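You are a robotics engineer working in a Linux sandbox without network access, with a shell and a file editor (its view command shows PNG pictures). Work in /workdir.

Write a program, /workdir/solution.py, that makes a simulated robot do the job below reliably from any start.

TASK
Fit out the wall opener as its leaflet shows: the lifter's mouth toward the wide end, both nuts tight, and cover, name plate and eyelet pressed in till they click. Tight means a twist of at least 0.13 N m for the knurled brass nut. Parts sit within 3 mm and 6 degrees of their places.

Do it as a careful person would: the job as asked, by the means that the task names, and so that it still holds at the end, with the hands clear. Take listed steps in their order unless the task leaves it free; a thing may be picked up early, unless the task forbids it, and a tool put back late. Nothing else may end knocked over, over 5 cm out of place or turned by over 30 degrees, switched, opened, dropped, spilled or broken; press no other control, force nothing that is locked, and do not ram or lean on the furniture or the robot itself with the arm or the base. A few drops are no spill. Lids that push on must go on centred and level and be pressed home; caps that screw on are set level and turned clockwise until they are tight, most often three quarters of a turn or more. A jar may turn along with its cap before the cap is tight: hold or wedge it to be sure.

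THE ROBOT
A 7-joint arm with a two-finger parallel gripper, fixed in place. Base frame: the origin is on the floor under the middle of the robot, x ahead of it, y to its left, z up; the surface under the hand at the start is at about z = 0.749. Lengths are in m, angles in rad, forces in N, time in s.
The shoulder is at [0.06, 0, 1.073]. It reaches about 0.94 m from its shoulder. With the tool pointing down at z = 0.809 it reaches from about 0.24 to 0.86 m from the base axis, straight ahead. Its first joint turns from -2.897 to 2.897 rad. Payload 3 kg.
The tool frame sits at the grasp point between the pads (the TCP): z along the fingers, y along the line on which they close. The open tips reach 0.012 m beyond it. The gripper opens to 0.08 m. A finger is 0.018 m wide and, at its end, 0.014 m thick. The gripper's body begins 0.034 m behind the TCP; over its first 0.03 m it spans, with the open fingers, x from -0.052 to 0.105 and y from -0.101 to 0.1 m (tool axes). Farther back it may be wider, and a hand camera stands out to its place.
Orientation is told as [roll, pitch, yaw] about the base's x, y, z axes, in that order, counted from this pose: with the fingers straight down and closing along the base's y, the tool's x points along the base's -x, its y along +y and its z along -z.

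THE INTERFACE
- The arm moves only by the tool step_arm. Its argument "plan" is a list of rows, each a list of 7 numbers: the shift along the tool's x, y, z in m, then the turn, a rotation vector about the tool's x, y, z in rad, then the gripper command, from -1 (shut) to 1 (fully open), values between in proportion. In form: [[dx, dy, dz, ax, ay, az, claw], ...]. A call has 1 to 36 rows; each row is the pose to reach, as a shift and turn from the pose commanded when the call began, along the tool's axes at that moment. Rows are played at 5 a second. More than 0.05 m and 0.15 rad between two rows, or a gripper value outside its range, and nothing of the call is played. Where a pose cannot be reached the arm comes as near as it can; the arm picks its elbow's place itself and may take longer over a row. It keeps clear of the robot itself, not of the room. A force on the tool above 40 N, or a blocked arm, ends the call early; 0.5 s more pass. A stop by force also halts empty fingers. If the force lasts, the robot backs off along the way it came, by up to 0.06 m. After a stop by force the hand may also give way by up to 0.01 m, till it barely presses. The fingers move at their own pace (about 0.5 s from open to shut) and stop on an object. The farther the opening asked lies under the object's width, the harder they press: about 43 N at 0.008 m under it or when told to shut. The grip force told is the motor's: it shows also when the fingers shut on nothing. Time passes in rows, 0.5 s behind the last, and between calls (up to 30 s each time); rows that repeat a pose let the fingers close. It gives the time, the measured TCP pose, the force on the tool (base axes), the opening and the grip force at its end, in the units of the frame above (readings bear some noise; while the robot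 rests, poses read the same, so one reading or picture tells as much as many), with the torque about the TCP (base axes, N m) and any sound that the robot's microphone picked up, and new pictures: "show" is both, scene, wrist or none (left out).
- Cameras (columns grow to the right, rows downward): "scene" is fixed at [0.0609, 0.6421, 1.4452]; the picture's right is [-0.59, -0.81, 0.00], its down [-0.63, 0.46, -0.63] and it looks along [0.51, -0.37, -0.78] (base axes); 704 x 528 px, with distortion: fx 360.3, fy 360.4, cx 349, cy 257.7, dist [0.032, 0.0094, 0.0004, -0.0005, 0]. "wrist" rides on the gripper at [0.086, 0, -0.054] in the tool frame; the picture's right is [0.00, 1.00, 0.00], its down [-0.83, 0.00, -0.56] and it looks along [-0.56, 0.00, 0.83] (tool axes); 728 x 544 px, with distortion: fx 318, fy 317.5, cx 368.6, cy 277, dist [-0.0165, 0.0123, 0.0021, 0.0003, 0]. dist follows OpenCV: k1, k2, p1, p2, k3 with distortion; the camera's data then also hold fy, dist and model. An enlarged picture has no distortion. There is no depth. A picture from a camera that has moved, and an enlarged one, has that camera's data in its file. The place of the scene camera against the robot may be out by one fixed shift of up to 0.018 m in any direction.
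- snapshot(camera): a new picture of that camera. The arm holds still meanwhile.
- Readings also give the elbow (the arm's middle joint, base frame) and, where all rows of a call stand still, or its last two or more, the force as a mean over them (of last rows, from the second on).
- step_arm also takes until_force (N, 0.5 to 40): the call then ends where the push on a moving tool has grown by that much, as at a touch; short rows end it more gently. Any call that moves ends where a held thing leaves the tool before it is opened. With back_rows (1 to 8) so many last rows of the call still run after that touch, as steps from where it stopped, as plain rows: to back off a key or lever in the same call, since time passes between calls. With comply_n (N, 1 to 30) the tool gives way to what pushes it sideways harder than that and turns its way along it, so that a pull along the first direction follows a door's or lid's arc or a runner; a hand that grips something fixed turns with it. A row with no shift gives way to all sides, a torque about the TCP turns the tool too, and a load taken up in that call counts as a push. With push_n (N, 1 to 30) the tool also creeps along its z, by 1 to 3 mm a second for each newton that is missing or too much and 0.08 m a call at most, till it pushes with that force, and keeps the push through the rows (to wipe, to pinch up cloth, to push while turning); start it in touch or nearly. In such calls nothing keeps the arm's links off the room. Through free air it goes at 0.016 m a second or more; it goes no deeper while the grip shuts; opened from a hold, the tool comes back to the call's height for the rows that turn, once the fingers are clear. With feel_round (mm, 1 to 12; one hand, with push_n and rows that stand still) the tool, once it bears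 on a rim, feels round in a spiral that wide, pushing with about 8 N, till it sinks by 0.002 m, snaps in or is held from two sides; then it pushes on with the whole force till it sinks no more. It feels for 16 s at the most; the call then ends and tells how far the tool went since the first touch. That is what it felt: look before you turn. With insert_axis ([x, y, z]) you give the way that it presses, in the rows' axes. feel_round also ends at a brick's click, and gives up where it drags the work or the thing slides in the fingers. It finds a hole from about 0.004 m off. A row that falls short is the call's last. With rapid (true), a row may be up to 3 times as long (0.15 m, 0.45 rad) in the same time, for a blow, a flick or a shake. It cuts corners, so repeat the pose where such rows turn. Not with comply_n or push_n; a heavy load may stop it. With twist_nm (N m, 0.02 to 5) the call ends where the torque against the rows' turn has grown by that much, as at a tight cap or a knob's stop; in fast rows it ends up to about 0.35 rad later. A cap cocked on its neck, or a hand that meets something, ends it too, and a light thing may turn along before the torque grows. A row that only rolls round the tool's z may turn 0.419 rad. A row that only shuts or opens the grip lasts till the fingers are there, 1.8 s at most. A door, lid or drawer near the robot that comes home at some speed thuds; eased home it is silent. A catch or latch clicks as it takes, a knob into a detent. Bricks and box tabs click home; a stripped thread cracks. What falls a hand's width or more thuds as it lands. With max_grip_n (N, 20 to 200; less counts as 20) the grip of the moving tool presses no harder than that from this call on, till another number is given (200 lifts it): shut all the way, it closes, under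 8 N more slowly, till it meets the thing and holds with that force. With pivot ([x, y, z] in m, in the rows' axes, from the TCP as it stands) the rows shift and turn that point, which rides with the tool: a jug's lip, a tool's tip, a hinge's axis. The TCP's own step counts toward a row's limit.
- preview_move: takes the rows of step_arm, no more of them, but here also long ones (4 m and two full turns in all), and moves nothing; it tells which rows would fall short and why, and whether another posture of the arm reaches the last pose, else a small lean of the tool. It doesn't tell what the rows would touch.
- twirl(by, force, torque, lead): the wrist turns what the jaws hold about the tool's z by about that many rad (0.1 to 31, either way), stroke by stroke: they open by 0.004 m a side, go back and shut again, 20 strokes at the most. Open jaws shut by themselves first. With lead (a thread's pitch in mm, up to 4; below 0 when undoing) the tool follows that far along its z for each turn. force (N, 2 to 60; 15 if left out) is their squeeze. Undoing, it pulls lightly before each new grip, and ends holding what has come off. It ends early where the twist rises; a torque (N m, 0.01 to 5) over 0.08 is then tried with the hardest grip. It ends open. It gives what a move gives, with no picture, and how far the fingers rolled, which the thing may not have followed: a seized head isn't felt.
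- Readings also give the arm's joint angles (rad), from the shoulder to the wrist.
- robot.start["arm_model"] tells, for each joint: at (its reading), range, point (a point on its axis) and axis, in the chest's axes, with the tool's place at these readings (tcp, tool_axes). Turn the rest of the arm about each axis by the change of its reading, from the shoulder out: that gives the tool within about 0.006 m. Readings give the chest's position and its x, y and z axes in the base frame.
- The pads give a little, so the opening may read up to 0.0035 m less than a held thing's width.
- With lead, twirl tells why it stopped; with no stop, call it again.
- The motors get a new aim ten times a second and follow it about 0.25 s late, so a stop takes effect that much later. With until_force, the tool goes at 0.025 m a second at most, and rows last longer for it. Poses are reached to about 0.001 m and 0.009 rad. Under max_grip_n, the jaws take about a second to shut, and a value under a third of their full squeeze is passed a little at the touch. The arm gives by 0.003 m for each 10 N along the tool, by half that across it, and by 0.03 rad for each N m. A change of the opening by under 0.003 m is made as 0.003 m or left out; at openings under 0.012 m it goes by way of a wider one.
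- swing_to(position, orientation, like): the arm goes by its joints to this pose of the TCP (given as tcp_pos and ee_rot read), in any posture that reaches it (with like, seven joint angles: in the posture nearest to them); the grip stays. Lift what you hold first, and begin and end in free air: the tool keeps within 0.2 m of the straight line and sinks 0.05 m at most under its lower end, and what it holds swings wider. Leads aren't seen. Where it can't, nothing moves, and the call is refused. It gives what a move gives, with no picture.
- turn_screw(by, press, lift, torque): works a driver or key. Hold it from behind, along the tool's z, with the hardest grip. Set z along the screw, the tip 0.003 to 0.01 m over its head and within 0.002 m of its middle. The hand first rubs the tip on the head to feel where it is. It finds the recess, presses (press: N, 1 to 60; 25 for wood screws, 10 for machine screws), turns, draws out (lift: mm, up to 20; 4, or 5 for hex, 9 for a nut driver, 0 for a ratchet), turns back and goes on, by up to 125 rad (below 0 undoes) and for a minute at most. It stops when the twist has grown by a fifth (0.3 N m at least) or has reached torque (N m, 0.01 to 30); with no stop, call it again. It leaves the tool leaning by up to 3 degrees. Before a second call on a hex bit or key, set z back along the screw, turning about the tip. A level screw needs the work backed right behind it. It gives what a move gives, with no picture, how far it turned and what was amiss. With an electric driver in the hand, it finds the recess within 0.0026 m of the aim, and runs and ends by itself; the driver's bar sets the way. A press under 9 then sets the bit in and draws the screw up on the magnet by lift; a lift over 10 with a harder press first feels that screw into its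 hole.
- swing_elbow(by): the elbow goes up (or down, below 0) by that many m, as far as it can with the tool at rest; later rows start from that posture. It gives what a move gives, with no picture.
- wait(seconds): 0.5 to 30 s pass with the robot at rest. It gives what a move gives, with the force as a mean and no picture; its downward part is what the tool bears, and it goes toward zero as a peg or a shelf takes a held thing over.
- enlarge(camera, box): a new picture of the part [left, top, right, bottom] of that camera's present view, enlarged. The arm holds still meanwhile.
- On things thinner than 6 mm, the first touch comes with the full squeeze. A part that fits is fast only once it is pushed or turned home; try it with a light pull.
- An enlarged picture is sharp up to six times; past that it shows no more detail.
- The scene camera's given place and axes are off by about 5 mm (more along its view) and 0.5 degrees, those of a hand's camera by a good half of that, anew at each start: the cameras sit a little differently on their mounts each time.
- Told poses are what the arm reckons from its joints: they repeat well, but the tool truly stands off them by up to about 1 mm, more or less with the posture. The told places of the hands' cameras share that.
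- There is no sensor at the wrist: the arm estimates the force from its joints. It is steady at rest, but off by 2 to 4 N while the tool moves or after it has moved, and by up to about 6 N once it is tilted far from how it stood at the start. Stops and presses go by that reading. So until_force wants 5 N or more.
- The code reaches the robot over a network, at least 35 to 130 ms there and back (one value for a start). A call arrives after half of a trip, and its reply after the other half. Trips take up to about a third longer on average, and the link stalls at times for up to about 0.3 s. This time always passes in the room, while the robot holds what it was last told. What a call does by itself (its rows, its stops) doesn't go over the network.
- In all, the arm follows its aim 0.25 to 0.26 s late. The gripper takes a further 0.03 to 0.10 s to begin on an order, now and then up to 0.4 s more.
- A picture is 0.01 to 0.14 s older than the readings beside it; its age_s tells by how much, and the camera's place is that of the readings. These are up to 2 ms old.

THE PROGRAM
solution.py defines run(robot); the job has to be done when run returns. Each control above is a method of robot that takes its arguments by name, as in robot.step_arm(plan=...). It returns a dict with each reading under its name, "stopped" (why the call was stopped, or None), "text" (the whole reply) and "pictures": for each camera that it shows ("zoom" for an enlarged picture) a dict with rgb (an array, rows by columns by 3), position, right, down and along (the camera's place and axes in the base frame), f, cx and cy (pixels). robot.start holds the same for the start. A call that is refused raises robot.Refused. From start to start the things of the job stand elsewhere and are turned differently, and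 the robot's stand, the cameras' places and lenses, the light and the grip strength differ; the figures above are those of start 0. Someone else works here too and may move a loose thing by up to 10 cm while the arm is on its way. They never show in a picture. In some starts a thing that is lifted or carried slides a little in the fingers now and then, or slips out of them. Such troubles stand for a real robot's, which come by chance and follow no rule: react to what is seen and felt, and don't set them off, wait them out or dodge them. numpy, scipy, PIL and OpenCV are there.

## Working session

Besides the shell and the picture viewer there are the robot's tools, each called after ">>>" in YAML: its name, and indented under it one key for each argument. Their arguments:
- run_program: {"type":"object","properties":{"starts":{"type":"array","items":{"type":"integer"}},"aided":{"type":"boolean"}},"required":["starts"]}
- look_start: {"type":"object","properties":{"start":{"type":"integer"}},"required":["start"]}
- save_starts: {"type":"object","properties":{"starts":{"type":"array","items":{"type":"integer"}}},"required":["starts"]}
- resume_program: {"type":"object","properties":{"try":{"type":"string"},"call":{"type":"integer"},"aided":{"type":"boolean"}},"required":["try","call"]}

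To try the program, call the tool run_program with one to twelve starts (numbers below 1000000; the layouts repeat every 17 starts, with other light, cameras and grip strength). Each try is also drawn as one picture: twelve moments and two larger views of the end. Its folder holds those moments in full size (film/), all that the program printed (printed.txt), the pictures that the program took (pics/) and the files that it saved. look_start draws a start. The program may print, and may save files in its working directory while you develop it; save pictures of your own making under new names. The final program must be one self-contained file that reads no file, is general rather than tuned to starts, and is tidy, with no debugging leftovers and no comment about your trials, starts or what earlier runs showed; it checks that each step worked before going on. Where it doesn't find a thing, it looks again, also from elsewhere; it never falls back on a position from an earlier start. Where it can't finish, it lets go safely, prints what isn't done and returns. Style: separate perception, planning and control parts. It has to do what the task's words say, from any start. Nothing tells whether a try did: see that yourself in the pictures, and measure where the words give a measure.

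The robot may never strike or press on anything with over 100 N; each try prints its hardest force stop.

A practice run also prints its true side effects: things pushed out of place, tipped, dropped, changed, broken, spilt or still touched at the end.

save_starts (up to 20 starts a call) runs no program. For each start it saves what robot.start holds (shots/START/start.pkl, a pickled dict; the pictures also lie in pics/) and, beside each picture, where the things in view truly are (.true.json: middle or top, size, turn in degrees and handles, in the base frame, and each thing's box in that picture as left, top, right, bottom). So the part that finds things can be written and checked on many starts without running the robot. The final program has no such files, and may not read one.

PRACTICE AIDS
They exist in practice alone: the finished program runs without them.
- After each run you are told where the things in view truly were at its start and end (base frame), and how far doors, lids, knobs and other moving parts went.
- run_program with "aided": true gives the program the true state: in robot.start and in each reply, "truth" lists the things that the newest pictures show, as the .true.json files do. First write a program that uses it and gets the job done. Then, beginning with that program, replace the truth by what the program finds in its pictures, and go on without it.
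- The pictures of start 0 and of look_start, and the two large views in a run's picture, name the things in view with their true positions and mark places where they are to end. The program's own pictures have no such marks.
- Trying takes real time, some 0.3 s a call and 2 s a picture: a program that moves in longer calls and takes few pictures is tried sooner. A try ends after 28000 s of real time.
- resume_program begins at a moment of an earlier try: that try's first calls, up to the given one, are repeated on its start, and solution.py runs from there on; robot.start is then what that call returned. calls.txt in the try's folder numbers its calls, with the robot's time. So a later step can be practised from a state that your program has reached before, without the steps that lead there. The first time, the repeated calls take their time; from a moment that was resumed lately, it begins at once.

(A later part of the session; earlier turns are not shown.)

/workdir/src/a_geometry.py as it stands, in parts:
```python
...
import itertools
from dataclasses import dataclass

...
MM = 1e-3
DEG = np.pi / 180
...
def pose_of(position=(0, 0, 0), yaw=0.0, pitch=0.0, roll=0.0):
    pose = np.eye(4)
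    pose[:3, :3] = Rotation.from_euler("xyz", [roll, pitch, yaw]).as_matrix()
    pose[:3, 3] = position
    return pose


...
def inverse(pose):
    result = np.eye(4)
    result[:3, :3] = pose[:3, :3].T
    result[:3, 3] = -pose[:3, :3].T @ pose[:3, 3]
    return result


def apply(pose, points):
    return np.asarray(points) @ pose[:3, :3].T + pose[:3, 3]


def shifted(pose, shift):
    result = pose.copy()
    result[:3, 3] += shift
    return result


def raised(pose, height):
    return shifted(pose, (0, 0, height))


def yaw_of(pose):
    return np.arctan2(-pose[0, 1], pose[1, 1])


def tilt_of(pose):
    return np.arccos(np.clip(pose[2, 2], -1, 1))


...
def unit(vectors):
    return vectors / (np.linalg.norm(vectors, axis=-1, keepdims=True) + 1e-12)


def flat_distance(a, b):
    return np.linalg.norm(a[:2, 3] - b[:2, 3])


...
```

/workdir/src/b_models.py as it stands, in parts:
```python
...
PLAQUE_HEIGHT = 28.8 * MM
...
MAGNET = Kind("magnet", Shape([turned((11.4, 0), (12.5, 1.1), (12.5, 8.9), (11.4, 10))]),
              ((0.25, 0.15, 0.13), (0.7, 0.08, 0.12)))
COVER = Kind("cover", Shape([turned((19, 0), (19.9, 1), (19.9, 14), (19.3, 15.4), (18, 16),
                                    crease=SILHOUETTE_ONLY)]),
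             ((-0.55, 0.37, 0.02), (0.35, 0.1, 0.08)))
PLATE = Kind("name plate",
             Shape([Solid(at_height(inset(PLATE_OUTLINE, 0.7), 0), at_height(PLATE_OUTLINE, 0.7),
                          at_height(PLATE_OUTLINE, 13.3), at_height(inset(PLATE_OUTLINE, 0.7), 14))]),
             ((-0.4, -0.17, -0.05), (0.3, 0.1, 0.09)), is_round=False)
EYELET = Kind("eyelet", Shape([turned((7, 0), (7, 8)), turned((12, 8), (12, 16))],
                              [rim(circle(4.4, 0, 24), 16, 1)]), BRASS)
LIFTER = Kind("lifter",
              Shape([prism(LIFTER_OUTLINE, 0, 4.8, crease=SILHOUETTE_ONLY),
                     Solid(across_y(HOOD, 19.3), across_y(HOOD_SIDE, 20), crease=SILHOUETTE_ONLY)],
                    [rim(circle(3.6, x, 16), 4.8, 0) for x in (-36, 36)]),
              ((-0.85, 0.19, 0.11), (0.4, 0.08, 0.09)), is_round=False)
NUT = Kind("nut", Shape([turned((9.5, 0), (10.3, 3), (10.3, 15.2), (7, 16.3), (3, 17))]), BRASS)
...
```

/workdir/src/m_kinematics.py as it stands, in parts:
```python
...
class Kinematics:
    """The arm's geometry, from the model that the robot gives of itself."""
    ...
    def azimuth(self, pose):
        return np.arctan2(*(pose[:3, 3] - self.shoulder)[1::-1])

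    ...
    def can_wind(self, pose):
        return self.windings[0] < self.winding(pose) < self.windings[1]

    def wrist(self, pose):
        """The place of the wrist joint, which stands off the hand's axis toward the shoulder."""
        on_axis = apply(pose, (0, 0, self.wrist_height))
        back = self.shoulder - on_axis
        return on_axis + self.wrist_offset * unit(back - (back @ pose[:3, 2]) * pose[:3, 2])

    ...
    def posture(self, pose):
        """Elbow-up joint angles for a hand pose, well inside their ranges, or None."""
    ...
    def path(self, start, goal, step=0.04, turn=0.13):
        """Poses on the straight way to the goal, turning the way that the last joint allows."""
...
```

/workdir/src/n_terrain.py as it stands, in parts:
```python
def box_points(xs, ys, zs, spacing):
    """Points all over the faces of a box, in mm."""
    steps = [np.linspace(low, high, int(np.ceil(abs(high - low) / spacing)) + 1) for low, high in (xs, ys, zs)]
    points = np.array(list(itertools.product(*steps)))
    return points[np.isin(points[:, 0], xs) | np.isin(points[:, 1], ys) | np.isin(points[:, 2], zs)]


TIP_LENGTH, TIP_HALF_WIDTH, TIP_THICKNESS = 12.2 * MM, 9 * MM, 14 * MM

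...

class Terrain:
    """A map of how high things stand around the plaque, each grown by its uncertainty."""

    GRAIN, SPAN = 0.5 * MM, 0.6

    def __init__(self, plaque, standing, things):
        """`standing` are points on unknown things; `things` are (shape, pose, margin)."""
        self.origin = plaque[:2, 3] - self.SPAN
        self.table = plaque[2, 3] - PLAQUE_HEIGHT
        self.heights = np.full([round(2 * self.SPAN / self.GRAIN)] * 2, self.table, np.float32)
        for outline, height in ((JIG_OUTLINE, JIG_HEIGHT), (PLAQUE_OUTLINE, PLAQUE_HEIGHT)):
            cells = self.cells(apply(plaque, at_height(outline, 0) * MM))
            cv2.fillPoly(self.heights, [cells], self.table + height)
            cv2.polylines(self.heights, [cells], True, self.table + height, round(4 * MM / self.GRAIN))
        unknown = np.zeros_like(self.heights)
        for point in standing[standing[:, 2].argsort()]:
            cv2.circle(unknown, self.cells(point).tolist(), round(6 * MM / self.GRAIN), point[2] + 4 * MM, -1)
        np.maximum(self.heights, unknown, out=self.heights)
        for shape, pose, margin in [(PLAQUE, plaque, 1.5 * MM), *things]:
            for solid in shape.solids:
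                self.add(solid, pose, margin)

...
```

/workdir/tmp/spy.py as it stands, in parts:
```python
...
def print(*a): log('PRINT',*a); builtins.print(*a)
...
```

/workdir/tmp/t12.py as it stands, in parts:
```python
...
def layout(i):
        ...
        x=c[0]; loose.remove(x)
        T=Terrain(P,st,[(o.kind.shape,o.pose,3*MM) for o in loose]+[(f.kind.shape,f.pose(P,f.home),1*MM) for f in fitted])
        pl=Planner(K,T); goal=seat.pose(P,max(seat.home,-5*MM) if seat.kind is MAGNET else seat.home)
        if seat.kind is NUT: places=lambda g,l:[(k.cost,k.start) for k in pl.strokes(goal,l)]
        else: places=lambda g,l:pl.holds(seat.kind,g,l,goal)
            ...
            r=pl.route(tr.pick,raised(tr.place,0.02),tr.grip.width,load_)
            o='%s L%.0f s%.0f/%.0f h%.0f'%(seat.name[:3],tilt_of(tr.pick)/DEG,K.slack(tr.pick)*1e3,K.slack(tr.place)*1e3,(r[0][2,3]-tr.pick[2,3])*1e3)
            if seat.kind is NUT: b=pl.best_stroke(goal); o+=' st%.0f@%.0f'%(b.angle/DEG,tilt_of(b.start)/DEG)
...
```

View /workdir/tmp/a.png

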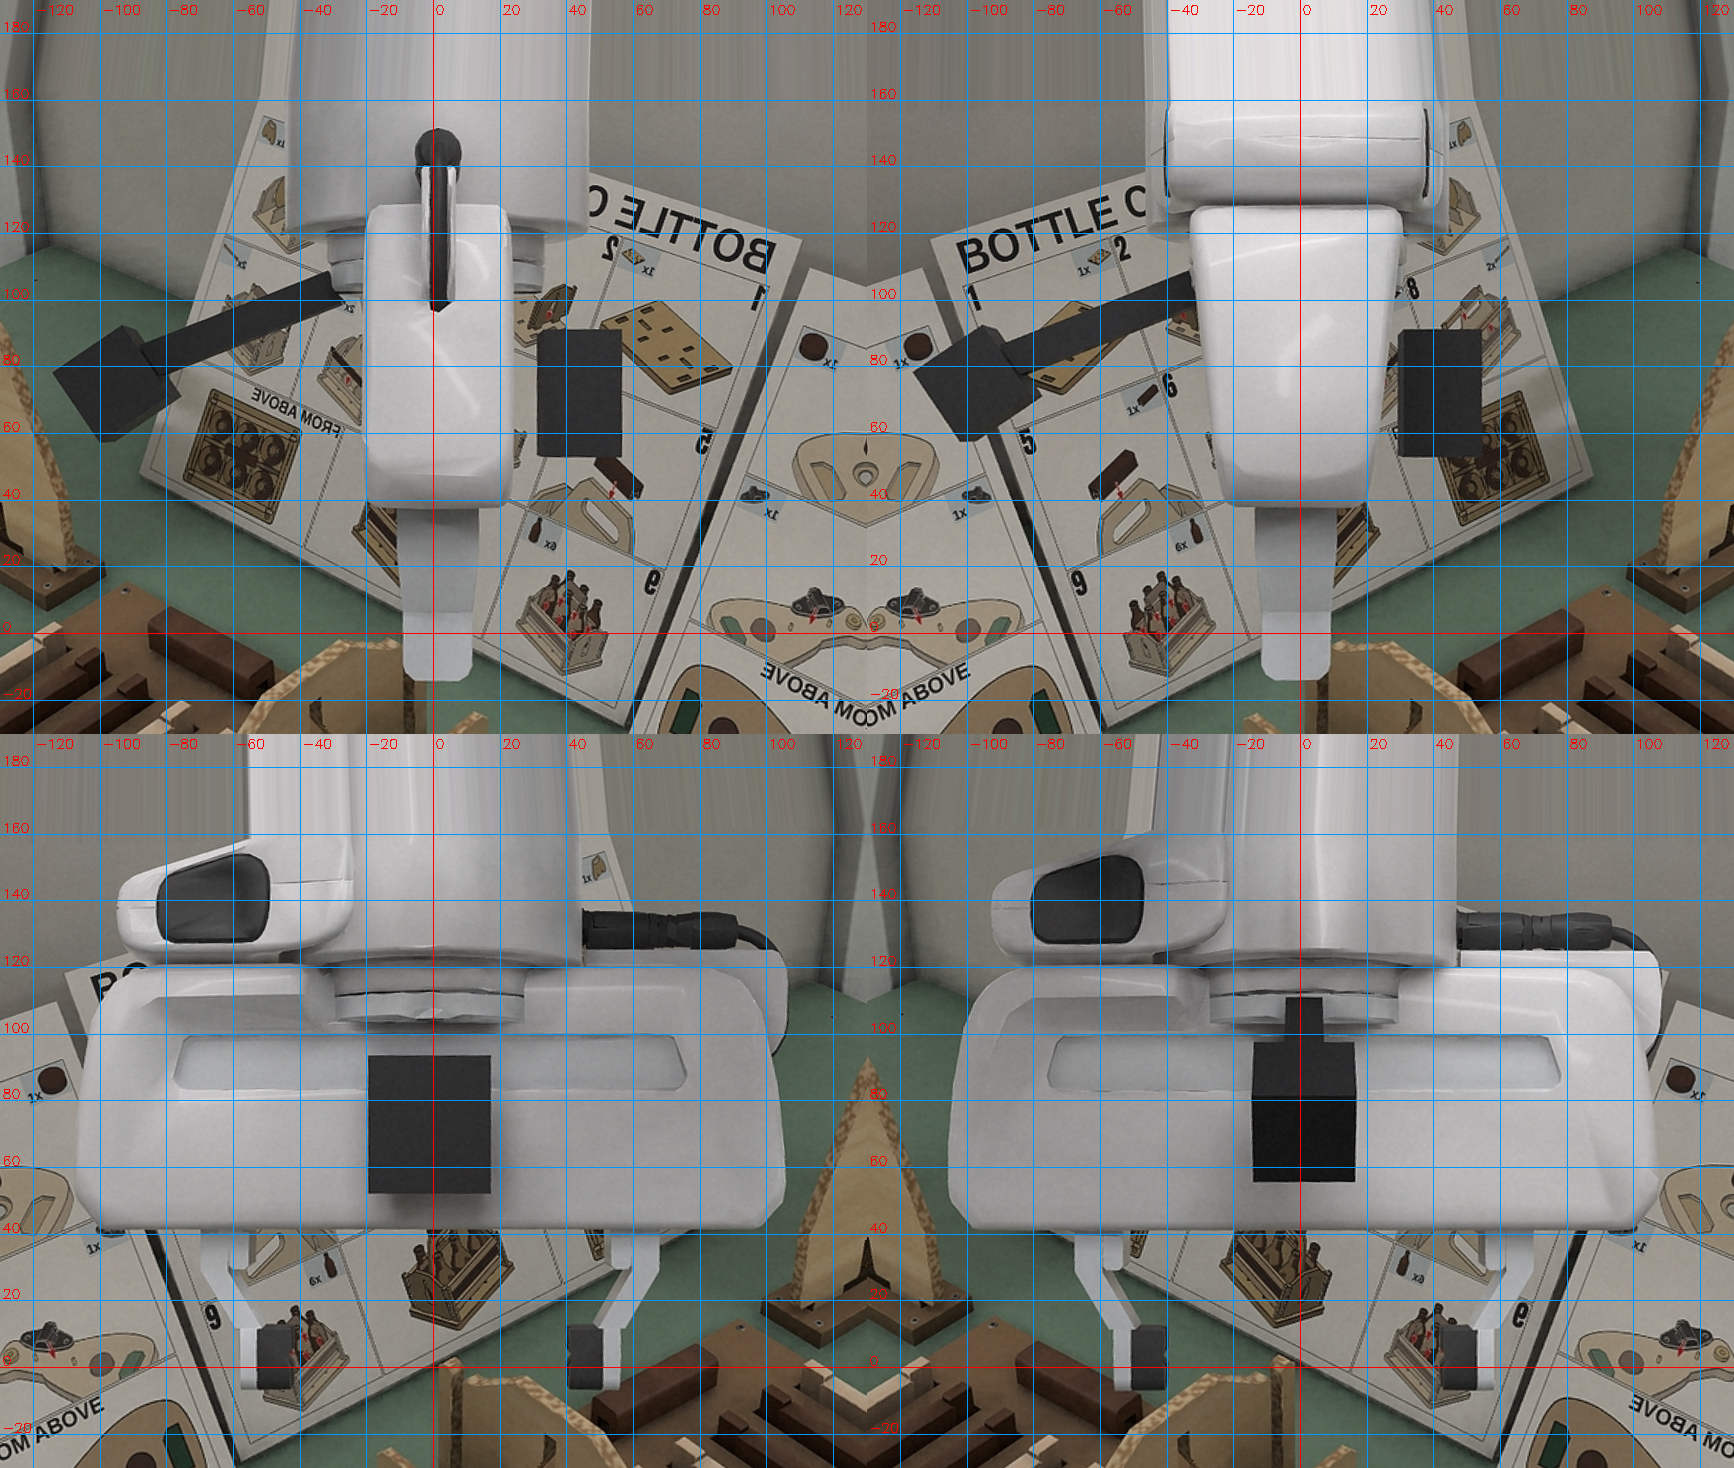

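```bash
cd /workdir; python - <<'E'
s=open('src/n_terrain.py').read()
i=s.index('TIP_LENGTH,'); j=s.index('class Terrain')
s=s[:i]+'''TIP_LENGTH, TIP_HALF_WIDTH = 12.2 * MM, 9 * MM
HAND_BOXES = [((-21, 21), (-103, 103), (35, 60)), ((-26, 26), (-104, 104), (60, 85)),
              ((-32, 32), (-107, 107), (85, 130)), ((29, 53), (-17, 17), (47, 85)),
              ((-102, -74), (-14, 14), (52, 87)), ((-111, -30), (-14, 14), (61, 104)),
              ((-46, 46), (-46, 46), (115, 240)), ((-37, 37), (-95, -46), (115, 152))]


@functools.cache
def hand_points(opening, room):
    """Points on the hand at an opening, with some room around the fingers and more around the rest."""
    inner, extra = opening / MM / 2, room / MM
    boxes = [((-wide - extra, wide + extra), (side * inner, side * (inner + thick + extra)), heights, spacing)
             for side in (-1, 1) for wide, thick, heights, spacing in (
                 (9, 14, (-12.2, 6), 2), (10, 21, (6, 15), 5), (11, 28, (15, 35), 5))]
    grown = (2 + 4 * extra) * np.array([-1, 1])
    boxes += [(*(np.array(box) + grown), 9) for box in HAND_BOXES]
    points = np.vstack([box_points(*box) for box in boxes])
    return points[(points[:, 2] > -12) | (np.abs(points[:, 0]) <= 9)] * MM


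'''+s[j:]
s=s.replace("round(6 * MM / self.GRAIN), point[2] + 4 * MM","round(3 * MM / self.GRAIN), point[2] + 3 * MM")
s=s.replace("self.table + height, round(4 * MM / self.GRAIN))","self.table + height, round(2 * MM / self.GRAIN))")
open('src/n_terrain.py','w').write(s)
E
cat > src/o_planner.py <<'E'


@dataclass(frozen=True)
class Grip:
    """How the fingers take a part: the width between them and the height of their tips over its
    underside; the hand's yaw and the TCP's place on the part; and how unwelcome this grip is."""
    width: float
    tips: float
    yaw: float = 0.0
    x: float = 0.0
    y: float = 0.0
    cost: float = 0.0
    play: float = 11 * MM
    most_lean: float = np.pi

    def hand(self, lean):
        """The hand's pose in the part's frame, leaning about the line on which the fingers close."""
        height = self.tips + TIP_LENGTH * np.cos(lean) + TIP_HALF_WIDTH * abs(np.sin(lean))
        return pose_of((self.x, self.y, height), self.yaw, lean)

    @property
    def opening(self):
        return self.width + self.play


def with_narrow(*grips):
    """The grips, and each again with the fingers barely open, for cramped places."""
    return [*grips, *(replace(grip, play=5 * MM, cost=grip.cost + 1.5) for grip in grips)]


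GRIPS = {
    MAGNET: with_narrow(Grip(25 * MM, 5.8 * MM, most_lean=10 * DEG), Grip(25 * MM, 2.5 * MM, cost=0.5)),
    COVER: with_narrow(Grip(39.8 * MM, 7.5 * MM)),
    PLATE: with_narrow(*[Grip(26 * MM, 7.5 * MM, yaw, y=y * MM, cost=(y / 9) ** 2)
                         for yaw in (-np.pi / 2, np.pi / 2) for y in (0, -9, 9, -16, 16)],
                       *[Grip(60 * MM, 7.5 * MM, yaw, x=x * MM, cost=0.8 + abs(x - 3) / 4)
                         for yaw in (0, np.pi) for x in (3, -2, 9)]),
    EYELET: with_narrow(Grip(24 * MM, 9.5 * MM)),
    LIFTER: with_narrow(*[Grip(40 * MM, 7.5 * MM, yaw, x=x * MM, cost=abs(x - 2) / 4)
                          for yaw in (0, np.pi) for x in (2, -5, 9)]),
    NUT: with_narrow(Grip(20.6 * MM, 7.5 * MM)),
}
LEANS = np.array([0, 8, -8, 15, -15, 22, -22, 29, -29, 36, 43]) * DEG
STROKE_OPENING = 27 * MM


@dataclass
class Transfer:
    """Hand poses that take a part and that hold it at its goal."""
    grip: Grip
    pick: np.ndarray
    place: np.ndarray
    cost: float


@dataclass
class Stroke:
    """A clockwise turn of the hand about a nut, from the hand pose `start`."""
    start: np.ndarray
    angle: float
    cost: float


class Planner:
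    """Chooses grips and routes that the arm can reach and that keep the hand off everything."""

    LEAST_SLACK, EASY_SLACK = 5 * MM, 35 * MM
    LEAST_SEEING_LEAN = -16 * DEG
    WRIST = 0.07 * unit(box_points((-1, 1), (-1, 1), (-1, 1), 0.4))

    def __init__(self, kinematics, terrain):
        self.kinematics, self.terrain = kinematics, terrain

    def spare(self, pose, opening, room=0.0):
        hand = apply(pose, hand_points(round(opening, 3), room))
        return self.terrain.spare(np.vstack([hand, self.kinematics.wrist(pose) + self.WRIST]))

    def cost(self, pose, opening):
        """How unwelcome a hand pose is; infinite if it is out of reach or meets something."""
        slack = self.kinematics.slack(pose)
        if slack < self.LEAST_SLACK or not self.kinematics.can_wind(pose):
            return np.inf
        strain = max(0.0, self.EASY_SLACK - slack) / 0.01
        for room, cramp in ((0.0, np.inf), (1.2 * MM, 4.0), (3 * MM, 1.0)):
            if self.spare(pose, opening, room) < 0:
                return strain + cramp
        return strain

    def holds(self, kind, pose, grip, lean):
        """The (cost, hand pose) pairs that can hold a part at a pose."""
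        yaws = np.arange(0, 360, 6) * DEG if kind.is_round else [0.0]
        hands = [pose @ pose_of(yaw=yaw) @ grip.hand(lean) for yaw in yaws]
        costs = [self.cost(hand, grip.opening) for hand in hands]
        return [(cost, hand) for cost, hand in zip(costs, hands) if np.isfinite(cost)]

    def transfer(self, kind, source, places):
        """The best way to take a part at `source`; places(grip, lean) lists holds at its goal."""
        ways = [(grip.cost + abs(lean) / (12 * DEG), grip, lean)
                for grip in GRIPS[kind] for lean in LEANS if abs(lean) <= grip.most_lean]
        best = Transfer(None, None, None, np.inf)
        for awkward, grip, lean in sorted(ways, key=lambda way: way[0]):
            picks = self.holds(kind, source, grip, lean) if awkward < best.cost else []
            pairs = [(awkward + cost1 + cost2 + 0.2 * abs(self.kinematics.winding(pick) - winding), pick, place)
                     for cost2, place in (places(grip, lean) if picks else [])
                     for winding in [self.kinematics.winding(place)] for cost1, pick in picks]
            for cost, pick, place in sorted(pairs, key=lambda pair: pair[0])[:20]:
                if cost < best.cost and all(self.kinematics.posture(pose) is not None for pose in (pick, place)):
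                    best = Transfer(grip, pick, place, cost)
        return best

    def to_seat(self, seat, plaque, source):
        """The best way to bring a part straight to its seat."""
        goal = seat.pose(plaque, max(seat.home, seat.mouth) if seat.kind is MAGNET else seat.home)

        @functools.cache
        def places(grip, lean):
            if lean < self.LEAST_SEEING_LEAN:
                return []
            if seat.kind is NUT:
                return [(stroke.cost - 3, stroke.start) for stroke in self.strokes(goal, lean)]
            return self.holds(seat.kind, goal, grip, lean)

        return self.transfer(seat.kind, source, places)

    def free_spots(self, kind, plaque, near):
        """Poses on the bench in front of the jig where a part fits, the nearest first."""
        yaws = [0.0] if kind.is_round else np.arange(0, 360, 45) * DEG
        poses = [plaque @ pose_of((x, y, -PLAQUE_HEIGHT), yaw) for x in np.arange(-0.16, 0.15, 0.02)
                 for y in (-0.14, -0.16, -0.18, -0.2) for yaw in yaws]
        ground = box_points((-1, 1), (-1, 1), (0, 0), 0.1)
        ground = ground[np.linalg.norm(ground, axis=1) <= 1] * (np.abs(kind.corners).max(0) + 12 * MM)
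        free = [pose for pose in poses if self.terrain.spare(apply(pose, ground)) > -MM]
        return sorted(free, key=lambda pose: flat_distance(pose, near))

    def to_bench(self, seat, plaque, source):
        """The best way to set a part down where it can be taken to its seat, and the cost of both."""
        best, total = None, np.inf
        for spot in self.free_spots(seat.kind, plaque, source)[:24]:
            onward = self.to_seat(seat, plaque, spot).cost + 5 * flat_distance(spot, source)
            if onward < total:
                transfer = self.transfer(seat.kind, source, functools.partial(self.holds, seat.kind, spot))
                if transfer.cost + onward < total:
                    best, total = transfer, transfer.cost + onward
        return best, total

    def strokes(self, nut, lean, step=2 * DEG):
        """The strokes by which the open hand can turn about a nut at this pose."""
        hand = GRIPS[NUT][0].hand(lean)
        low, high = self.kinematics.windings
        yaws = self.kinematics.azimuth(nut) + np.arange(high - step, low, -step)
        poses = [pose_of(nut[:3, 3], yaw) @ hand for yaw in yaws]
        slacks = [self.kinematics.slack(pose) for pose in poses]
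        free = [slack > 2 * self.LEAST_SLACK and self.spare(pose, STROKE_OPENING) >= 0
                for pose, slack in zip(poses, slacks)]
        strokes = []
        for is_free, run in itertools.groupby(range(len(poses)), free.__getitem__):
            run = list(run)[:round(70 * DEG / step) + 1]
            if is_free and len(run) * step > 16 * DEG and all(
                    self.kinematics.posture(poses[k]) is not None for k in (run[0], run[-1])):
                angle = (len(run) - 1) * step
                strain = max(0.0, self.EASY_SLACK - min(slacks[k] for k in run)) / 0.02
                strokes.append(Stroke(poses[run[0]], angle, 180 * DEG / angle + strain))
        return strokes

    def best_stroke(self, nut):
        options = [(stroke.cost + abs(lean) / (12 * DEG), stroke)
                   for lean in LEANS for stroke in self.strokes(nut, lean)]
        return min(options, key=lambda option: option[0])[1] if options else None

    def route(self, start, goal, opening, load):
        """Poses from above the start to above the goal, as low as is clear for the hand and for
        `load`, points in the hand's frame."""
        level = max(start[2, 3], goal[2, 3])
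        start, goal = raised(start, level - start[2, 3]), raised(goal, level - goal[2, 3])
        options = []
        for share in (None, 0.0, 0.3, 0.7, 1.0):
            corners = [start, goal]
            if share is not None:
                place = start[:3, 3] + share * (goal[:3, 3] - start[:3, 3])
                corners[1:1] = [shifted(pose, place - pose[:3, 3]) for pose in (start, goal)]
            poses = [start] + [pose for a, b in zip(corners, corners[1:])
                               for pose in self.kinematics.path(a, b, 8 * MM, 0.06)]
            spare = min(min(self.spare(pose, opening, 1.2 * MM), self.terrain.spare(apply(pose, load)))
                        for pose in poses)
            lift = max(0.0, 10 * MM - spare)
            short = max(0.0, 3 * MM - min(self.kinematics.slack(raised(pose, lift)) for pose in poses))
            options.append((lift + 20 * short + 0.1 * MM * len(poses), [raised(pose, lift) for pose in corners]))
        return min(options, key=lambda option: option[0])[1]
E
sed -i 's/from dataclasses import dataclass/from dataclasses import dataclass, replace/' src/a_geometry.py
python - <<'E'
s=open('/workdir/tmp/t12.py').read()
i=s.index("        if seat.kind is NUT: places"); j=s.index("        else:\n            load_")
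s=s[:i]+'''        tr=pl.to_seat(seat,P,x.pose)
        if tr.cost>5:
            t1=time.time(); b,c=pl.to_bench(seat,P,x.pose); out.append('[%.1f vs STAGE %.1f L%s %.0fs]'%(tr.cost,c,b and round(tilt_of(b.pick)/DEG),time.time()-t1))
        if tr.grip is None: out.append(seat.name[:3]+' NONE')
'''+s[j:]
s=s.replace("o='%s L%.0f s%.0f/%.0f h%.0f'%(seat.name[:3],tilt_of(tr.pick)/DEG","o='%s c%.1f L%.0f s%.0f/%.0f h%.0f'%(seat.name[:3],tr.cost,np.arcsin(-tr.pick[2,0])/DEG")
s=s.replace("o.pose,3*MM","o.pose,2*MM")
open('/workdir/tmp/t12.py','w').write(s)
E
cd tmp; python t12.py
```

```text
0 7s mag c0.0 L-0 s325/178 h44 | cov c0.0 L-0 s395/179 h44 | [5.8 vs STAGE 7.2 L0 4s] | nam c5.8 L-0 s217/226 h50 | eye c0.0 L-0 s212/58 h41 | lif c0.3 L-0 s70/120 h49 | fir c-0.2 L-0 s317/145 h55 st64@0 | sec c-0.4 L-0 s257/93 h54 st70@0
1 25s mag c1.8 L8 s24/235 h53 | cov c4.7 L43 s459/273 h92 | nam c1.0 L-0 s357/243 h44 | eye c0.0 L-0 s329/96 h41 | [inf vs STAGE 0.6 L0 1s] | lif NONE | fir c-0.1 L-0 s436/179 h55 st62@0 | [6.4 vs STAGE 4.6 L43 20s] | sec c6.4 L43 s314/126 h62 st70@0
2 4s mag c0.0 L-0 s345/178 h44 | cov c0.0 L-0 s396/179 h44 | nam c1.3 L-0 s295/215 h44 | eye c0.0 L-0 s233/58 h41 | [inf vs STAGE 0.6 L0 1s] | lif NONE | fir c-0.2 L-0 s240/145 h55 st64@0 | sec c-0.4 L-0 s176/93 h55 st70@0
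3 25s [inf vs STAGE 6.8 L43 23s] | mag NONE | cov c0.0 L-0 s169/101 h44 | nam c1.1 L-0 s268/133 h44 | eye c1.3 L15 s130/37 h41 | lif c0.8 L-8 s51/65 h49 | fir c-0.1 L-0 s118/71 h55 st62@0 | sec c0.2 L-0 s328/24 h58 st70@0
4 3s mag c0.7 L8 s219/37 h44 | cov c0.7 L-8 s176/36 h44 | nam c2.2 L8 s242/34 h44 | eye c1.0 L8 s54/32 h41 | lif c2.3 L-0 s165/14 h49 | fir c1.0 L-0 s170/16 h55 st60@0 | sec c1.3 L-0 s130/12 h62 st70@0
5 3s mag c0.0 L-0 s318/145 h44 | cov c0.0 L-0 s363/145 h44 | nam c0.8 L-0 s109/184 h50 | eye c0.7 L8 s243/36 h41 | lif c0.0 L-0 s223/84 h53 | fir c-0.1 L-0 s280/110 h55 st62@0 | sec c-0.0 L-0 s295/55 h62 st70@0
6 27s [inf vs STAGE 6.5 L43 23s] | mag NONE | cov c0.0 L-0 s195/101 h44 | nam c0.8 L-0 s306/133 h44 | eye c1.3 L-15 s128/38 h41 | lif c0.2 L-0 s168/49 h49 | fir c-0.1 L-0 s225/71 h55 st62@0 | sec c0.7 L-0 s329/24 h61 st70@0
7 5s mag c0.9 L-8 s32/101 h44 | cov c0.7 L-8 s222/48 h44 | nam c0.9 L-0 s178/115 h44 | eye c3.1 L36 s164/36 h41 | lif c1.1 L-8 s107/33 h49 | fir c-0.1 L-0 s221/39 h55 st62@0 | sec c3.7 L-15 s258/10 h61 st64@15
8 99s mag c0.0 L-0 s196/39 h44 | cov c0.7 L-8 s272/38 h44 | [5.2 vs STAGE 5.3 L36 6s] | nam c5.2 L36 s186/143 h44 | [5.9 vs STAGE 6.6 L8 30s] | eye c5.9 L36 s103/6 h41 | lif c3.4 L-15 s156/14 h53 | [5.7 vs STAGE 5.0 L29 23s] | fir c5.7 L-15 s8/20 h62 st52@8 | [7.3 vs STAGE 7.6 L0 36s] | sec c7.3 L22 s284/15 h55 st56@29
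9 26s mag c0.0 L-0 s96/178 h44 | cov c0.7 L-8 s321/152 h44 | nam c0.9 L-0 s360/215 h44 | eye c0.0 L-0 s160/58 h41 | lif c0.1 L-0 s208/120 h49 | fir c-0.2 L-0 s285/145 h55 st64@0 | [8.2 vs STAGE 4.5 L43 22s] | sec c8.2 L43 s408/40 h62 st70@0
10 32s [inf vs STAGE 4.6 L29 16s] | mag NONE | cov c0.0 L-0 s271/109 h44 | nam c1.0 L-0 s131/146 h49 | eye c1.4 L-15 s260/34 h41 | lif c1.0 L-8 s34/69 h49 | fir c-0.2 L-0 s150/75 h55 st64@0 | [inf vs STAGE 5.3 L43 13s] | sec NONE
11 21s [inf vs STAGE 4.9 L36 19s] | mag NONE | cov c0.0 L-0 s302/101 h44 | nam c1.3 L-0 s202/133 h44 | eye c2.4 L29 s37/64 h41 | lif c0.4 L-0 s70/49 h53 | fir c-0.1 L-0 s260/71 h55 st62@0 | sec c0.1 L-0 s94/24 h55 st70@0
12 2s mag c0.0 L-0 s175/38 h44 | cov c0.0 L-0 s112/38 h44 | nam c2.4 L-15 s298/42 h50 | eye c0.0 L-0 s204/119 h41 | lif c0.3 L-0 s259/84 h49 | fir c0.0 L-0 s141/68 h54 st62@0 | sec c-0.4 L-0 s179/102 h54 st70@0
13 3s mag c0.0 L-0 s229/108 h44 | cov c0.0 L-0 s322/109 h44 | nam c1.4 L-0 s184/144 h44 | eye c1.4 L-15 s130/34 h41 | [inf vs STAGE inf LNone 0s] | lif NONE | fir c-0.2 L-0 s137/75 h55 st64@0 | sec c0.2 L-0 s212/23 h55 st70@0
14 21s mag c0.0 L-0 s300/179 h44 | [inf vs STAGE inf LNone 17s] | cov NONE | nam c1.2 L-0 s221/214 h44 | eye c2.8 L22 s430/72 h83 | lif c0.5 L-0 s184/121 h53 | fir c-0.2 L-0 s142/145 h62 st64@0 | sec c-0.4 L-0 s364/94 h60 st70@0
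15 2s mag c0.7 L-8 s124/37 h53 | cov c0.7 L-8 s115/35 h44 | nam c2.5 L-15 s260/33 h44 | eye c0.0 L-0 s214/89 h41 | lif c0.5 L-0 s316/61 h53 | fir c-0.1 L-0 s170/48 h55 st62@0 | sec c-0.4 L-0 s256/76 h55 st70@0
16 20s mag c0.0 L-0 s92/109 h44 | cov c0.0 L-0 s308/109 h44 | nam c1.3 L-0 s173/146 h44 | eye c1.3 L-15 s48/34 h41 | [inf vs STAGE 0.6 L0 1s] | lif NONE | [5.8 vs STAGE 3.7 L29 17s] | fir c5.8 L15 s7/63 h62 st64@0 | sec c1.1 L-8 s251/26 h62 st70@0
```

```bash
cd /workdir/tmp; cat > t15.py <<'E'
from t12 import *
for i in range(17):
    s,P,loose,st=layout(i); K=Kinematics(s); o=[]
    for x in loose:
        q=apply(inverse(P),x.pose[:3,3])*1e3; d=np.linalg.norm((x.pose[:3,3]-K.shoulder)[:2])
        if q[0]>170 or d>0.76: o.append('%s (%.0f,%.0f) d%.3f az%.0f yaw%.0f'%(x.kind.name,q[0],q[1],d,K.azimuth(x.pose)/DEG,yaw_of(x.pose)/DEG))
    print(i,K.shoulder.round(3),o)
s,P,loose,st=layout(13); K=Kinematics(s); x=[x for x in loose if x.kind is LIFTER][0]
for g in GRIPS[LIFTER][:6]: print(g.yaw,g.x,[(round(l/DEG),round(K.slack(x.pose@g.hand(l))*1e3)) for l in sorted(LEANS)],round(K.winding(x.pose@g.hand(0))/DEG))
print(K.limits, K.length, K.wrist_height,K.wrist_offset)
E
python t15.py
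```

```text
0 [0.06  0.    1.073] []
1 [0.06  0.    1.073] ['magnet (-213,33) d0.801 az51 yaw-34', 'cover (205,-227) d0.318 az40 yaw-74', 'nut (195,-147) d0.388 az34 yaw27']
2 [0.06  0.    1.073] []
3 [ 0.06  -0.     1.073] ['magnet (190,-123) d0.522 az31 yaw-89', 'lifter (-205,-172) d0.775 az59 yaw-120']
4 [ 0.06  -0.     1.073] ['eyelet (-202,-45) d0.771 az60 yaw-147']
5 [0.06  0.    1.073] []
6 [0.06  0.    1.073] ['magnet (195,-132) d0.512 az31 yaw-5']
7 [0.06  0.    1.073] ['magnet (-169,-210) d0.792 az67 yaw66', 'nut (174,-227) d0.485 az53 yaw119']
8 [ 0.06  -0.     1.073] ['cover (171,-222) d0.522 az48 yaw-162', 'name plate (179,-134) d0.579 az41 yaw-145', 'eyelet (-121,-197) d0.776 az61 yaw23', 'nut (-165,-152) d0.837 az60 yaw-24']
9 [ 0.06  -0.     1.073] ['nut (203,-206) d0.369 az44 yaw-147']
10 [ 0.06  -0.     1.073] ['magnet (198,-232) d0.425 az47 yaw39', 'lifter (-185,-141) d0.792 az61 yaw-135', 'nut (197,-126) d0.503 az38 yaw131']
11 [ 0.06  -0.     1.073] ['magnet (180,-140) d0.513 az33 yaw3', 'eyelet (-198,-57) d0.834 az52 yaw-22']
12 [0.06  0.    1.073] []
13 [ 0.06  -0.     1.073] ['lifter (-203,-67) d0.845 az58 yaw-2']
14 [0.06  0.    1.073] ['cover (207,-95) d0.452 az34 yaw-135', 'eyelet (187,-227) d0.365 az48 yaw-158']
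15 [0.06  0.    1.073] []
16 [0.06  0.    1.073] ['eyelet (-183,-128) d0.796 az61 yaw76', 'nut (-191,-60) d0.838 az57 yaw50']
0 0.002 [(-29, -8), (-22, -15), (-15, -23), (-8, -33), (0, -46), (8, -60), (15, -74), (22, -89), (29, -104), (36, -120), (43, -136)] -59
0 -0.005 [(-29, -5), (-22, -12), (-15, -20), (-8, -30), (0, -42), (8, -57), (15, -70), (22, -85), (29, -100), (36, -116), (43, -132)] -60
0 0.009000000000000001 [(-29, -11), (-22, -18), (-15, -26), (-8, -36), (0, -49), (8, -64), (15, -78), (22, -93), (29, -108), (36, -124), (43, -140)] -59
3.141592653589793 0.002 [(-29, -104), (-22, -89), (-15, -74), (-8, -60), (0, -46), (8, -33), (15, -23), (22, -15), (29, -8), (36, -3), (43, 0)] 121
3.141592653589793 -0.005 [(-29, -100), (-22, -85), (-15, -70), (-8, -57), (0, -42), (8, -30), (15, -20), (22, -12), (29, -5), (36, -1), (43, 3)] 120
3.141592653589793 0.009000000000000001 [(-29, -108), (-22, -93), (-15, -78), (-8, -64), (0, -49), (8, -36), (15, -26), (22, -18), (29, -11), (36, -6), (43, -3)] 121
[[-2.86234  2.86234]
 [-1.72788  1.72788]
 [-2.86234  2.86234]
 [ 0.10472  3.03687]
 [-2.86234  2.86234]
 [-0.57596  3.12414]
 [-3.64774  2.07694]] 0.7193862136188334 0.20697837673998665 0.08793073436882243
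```

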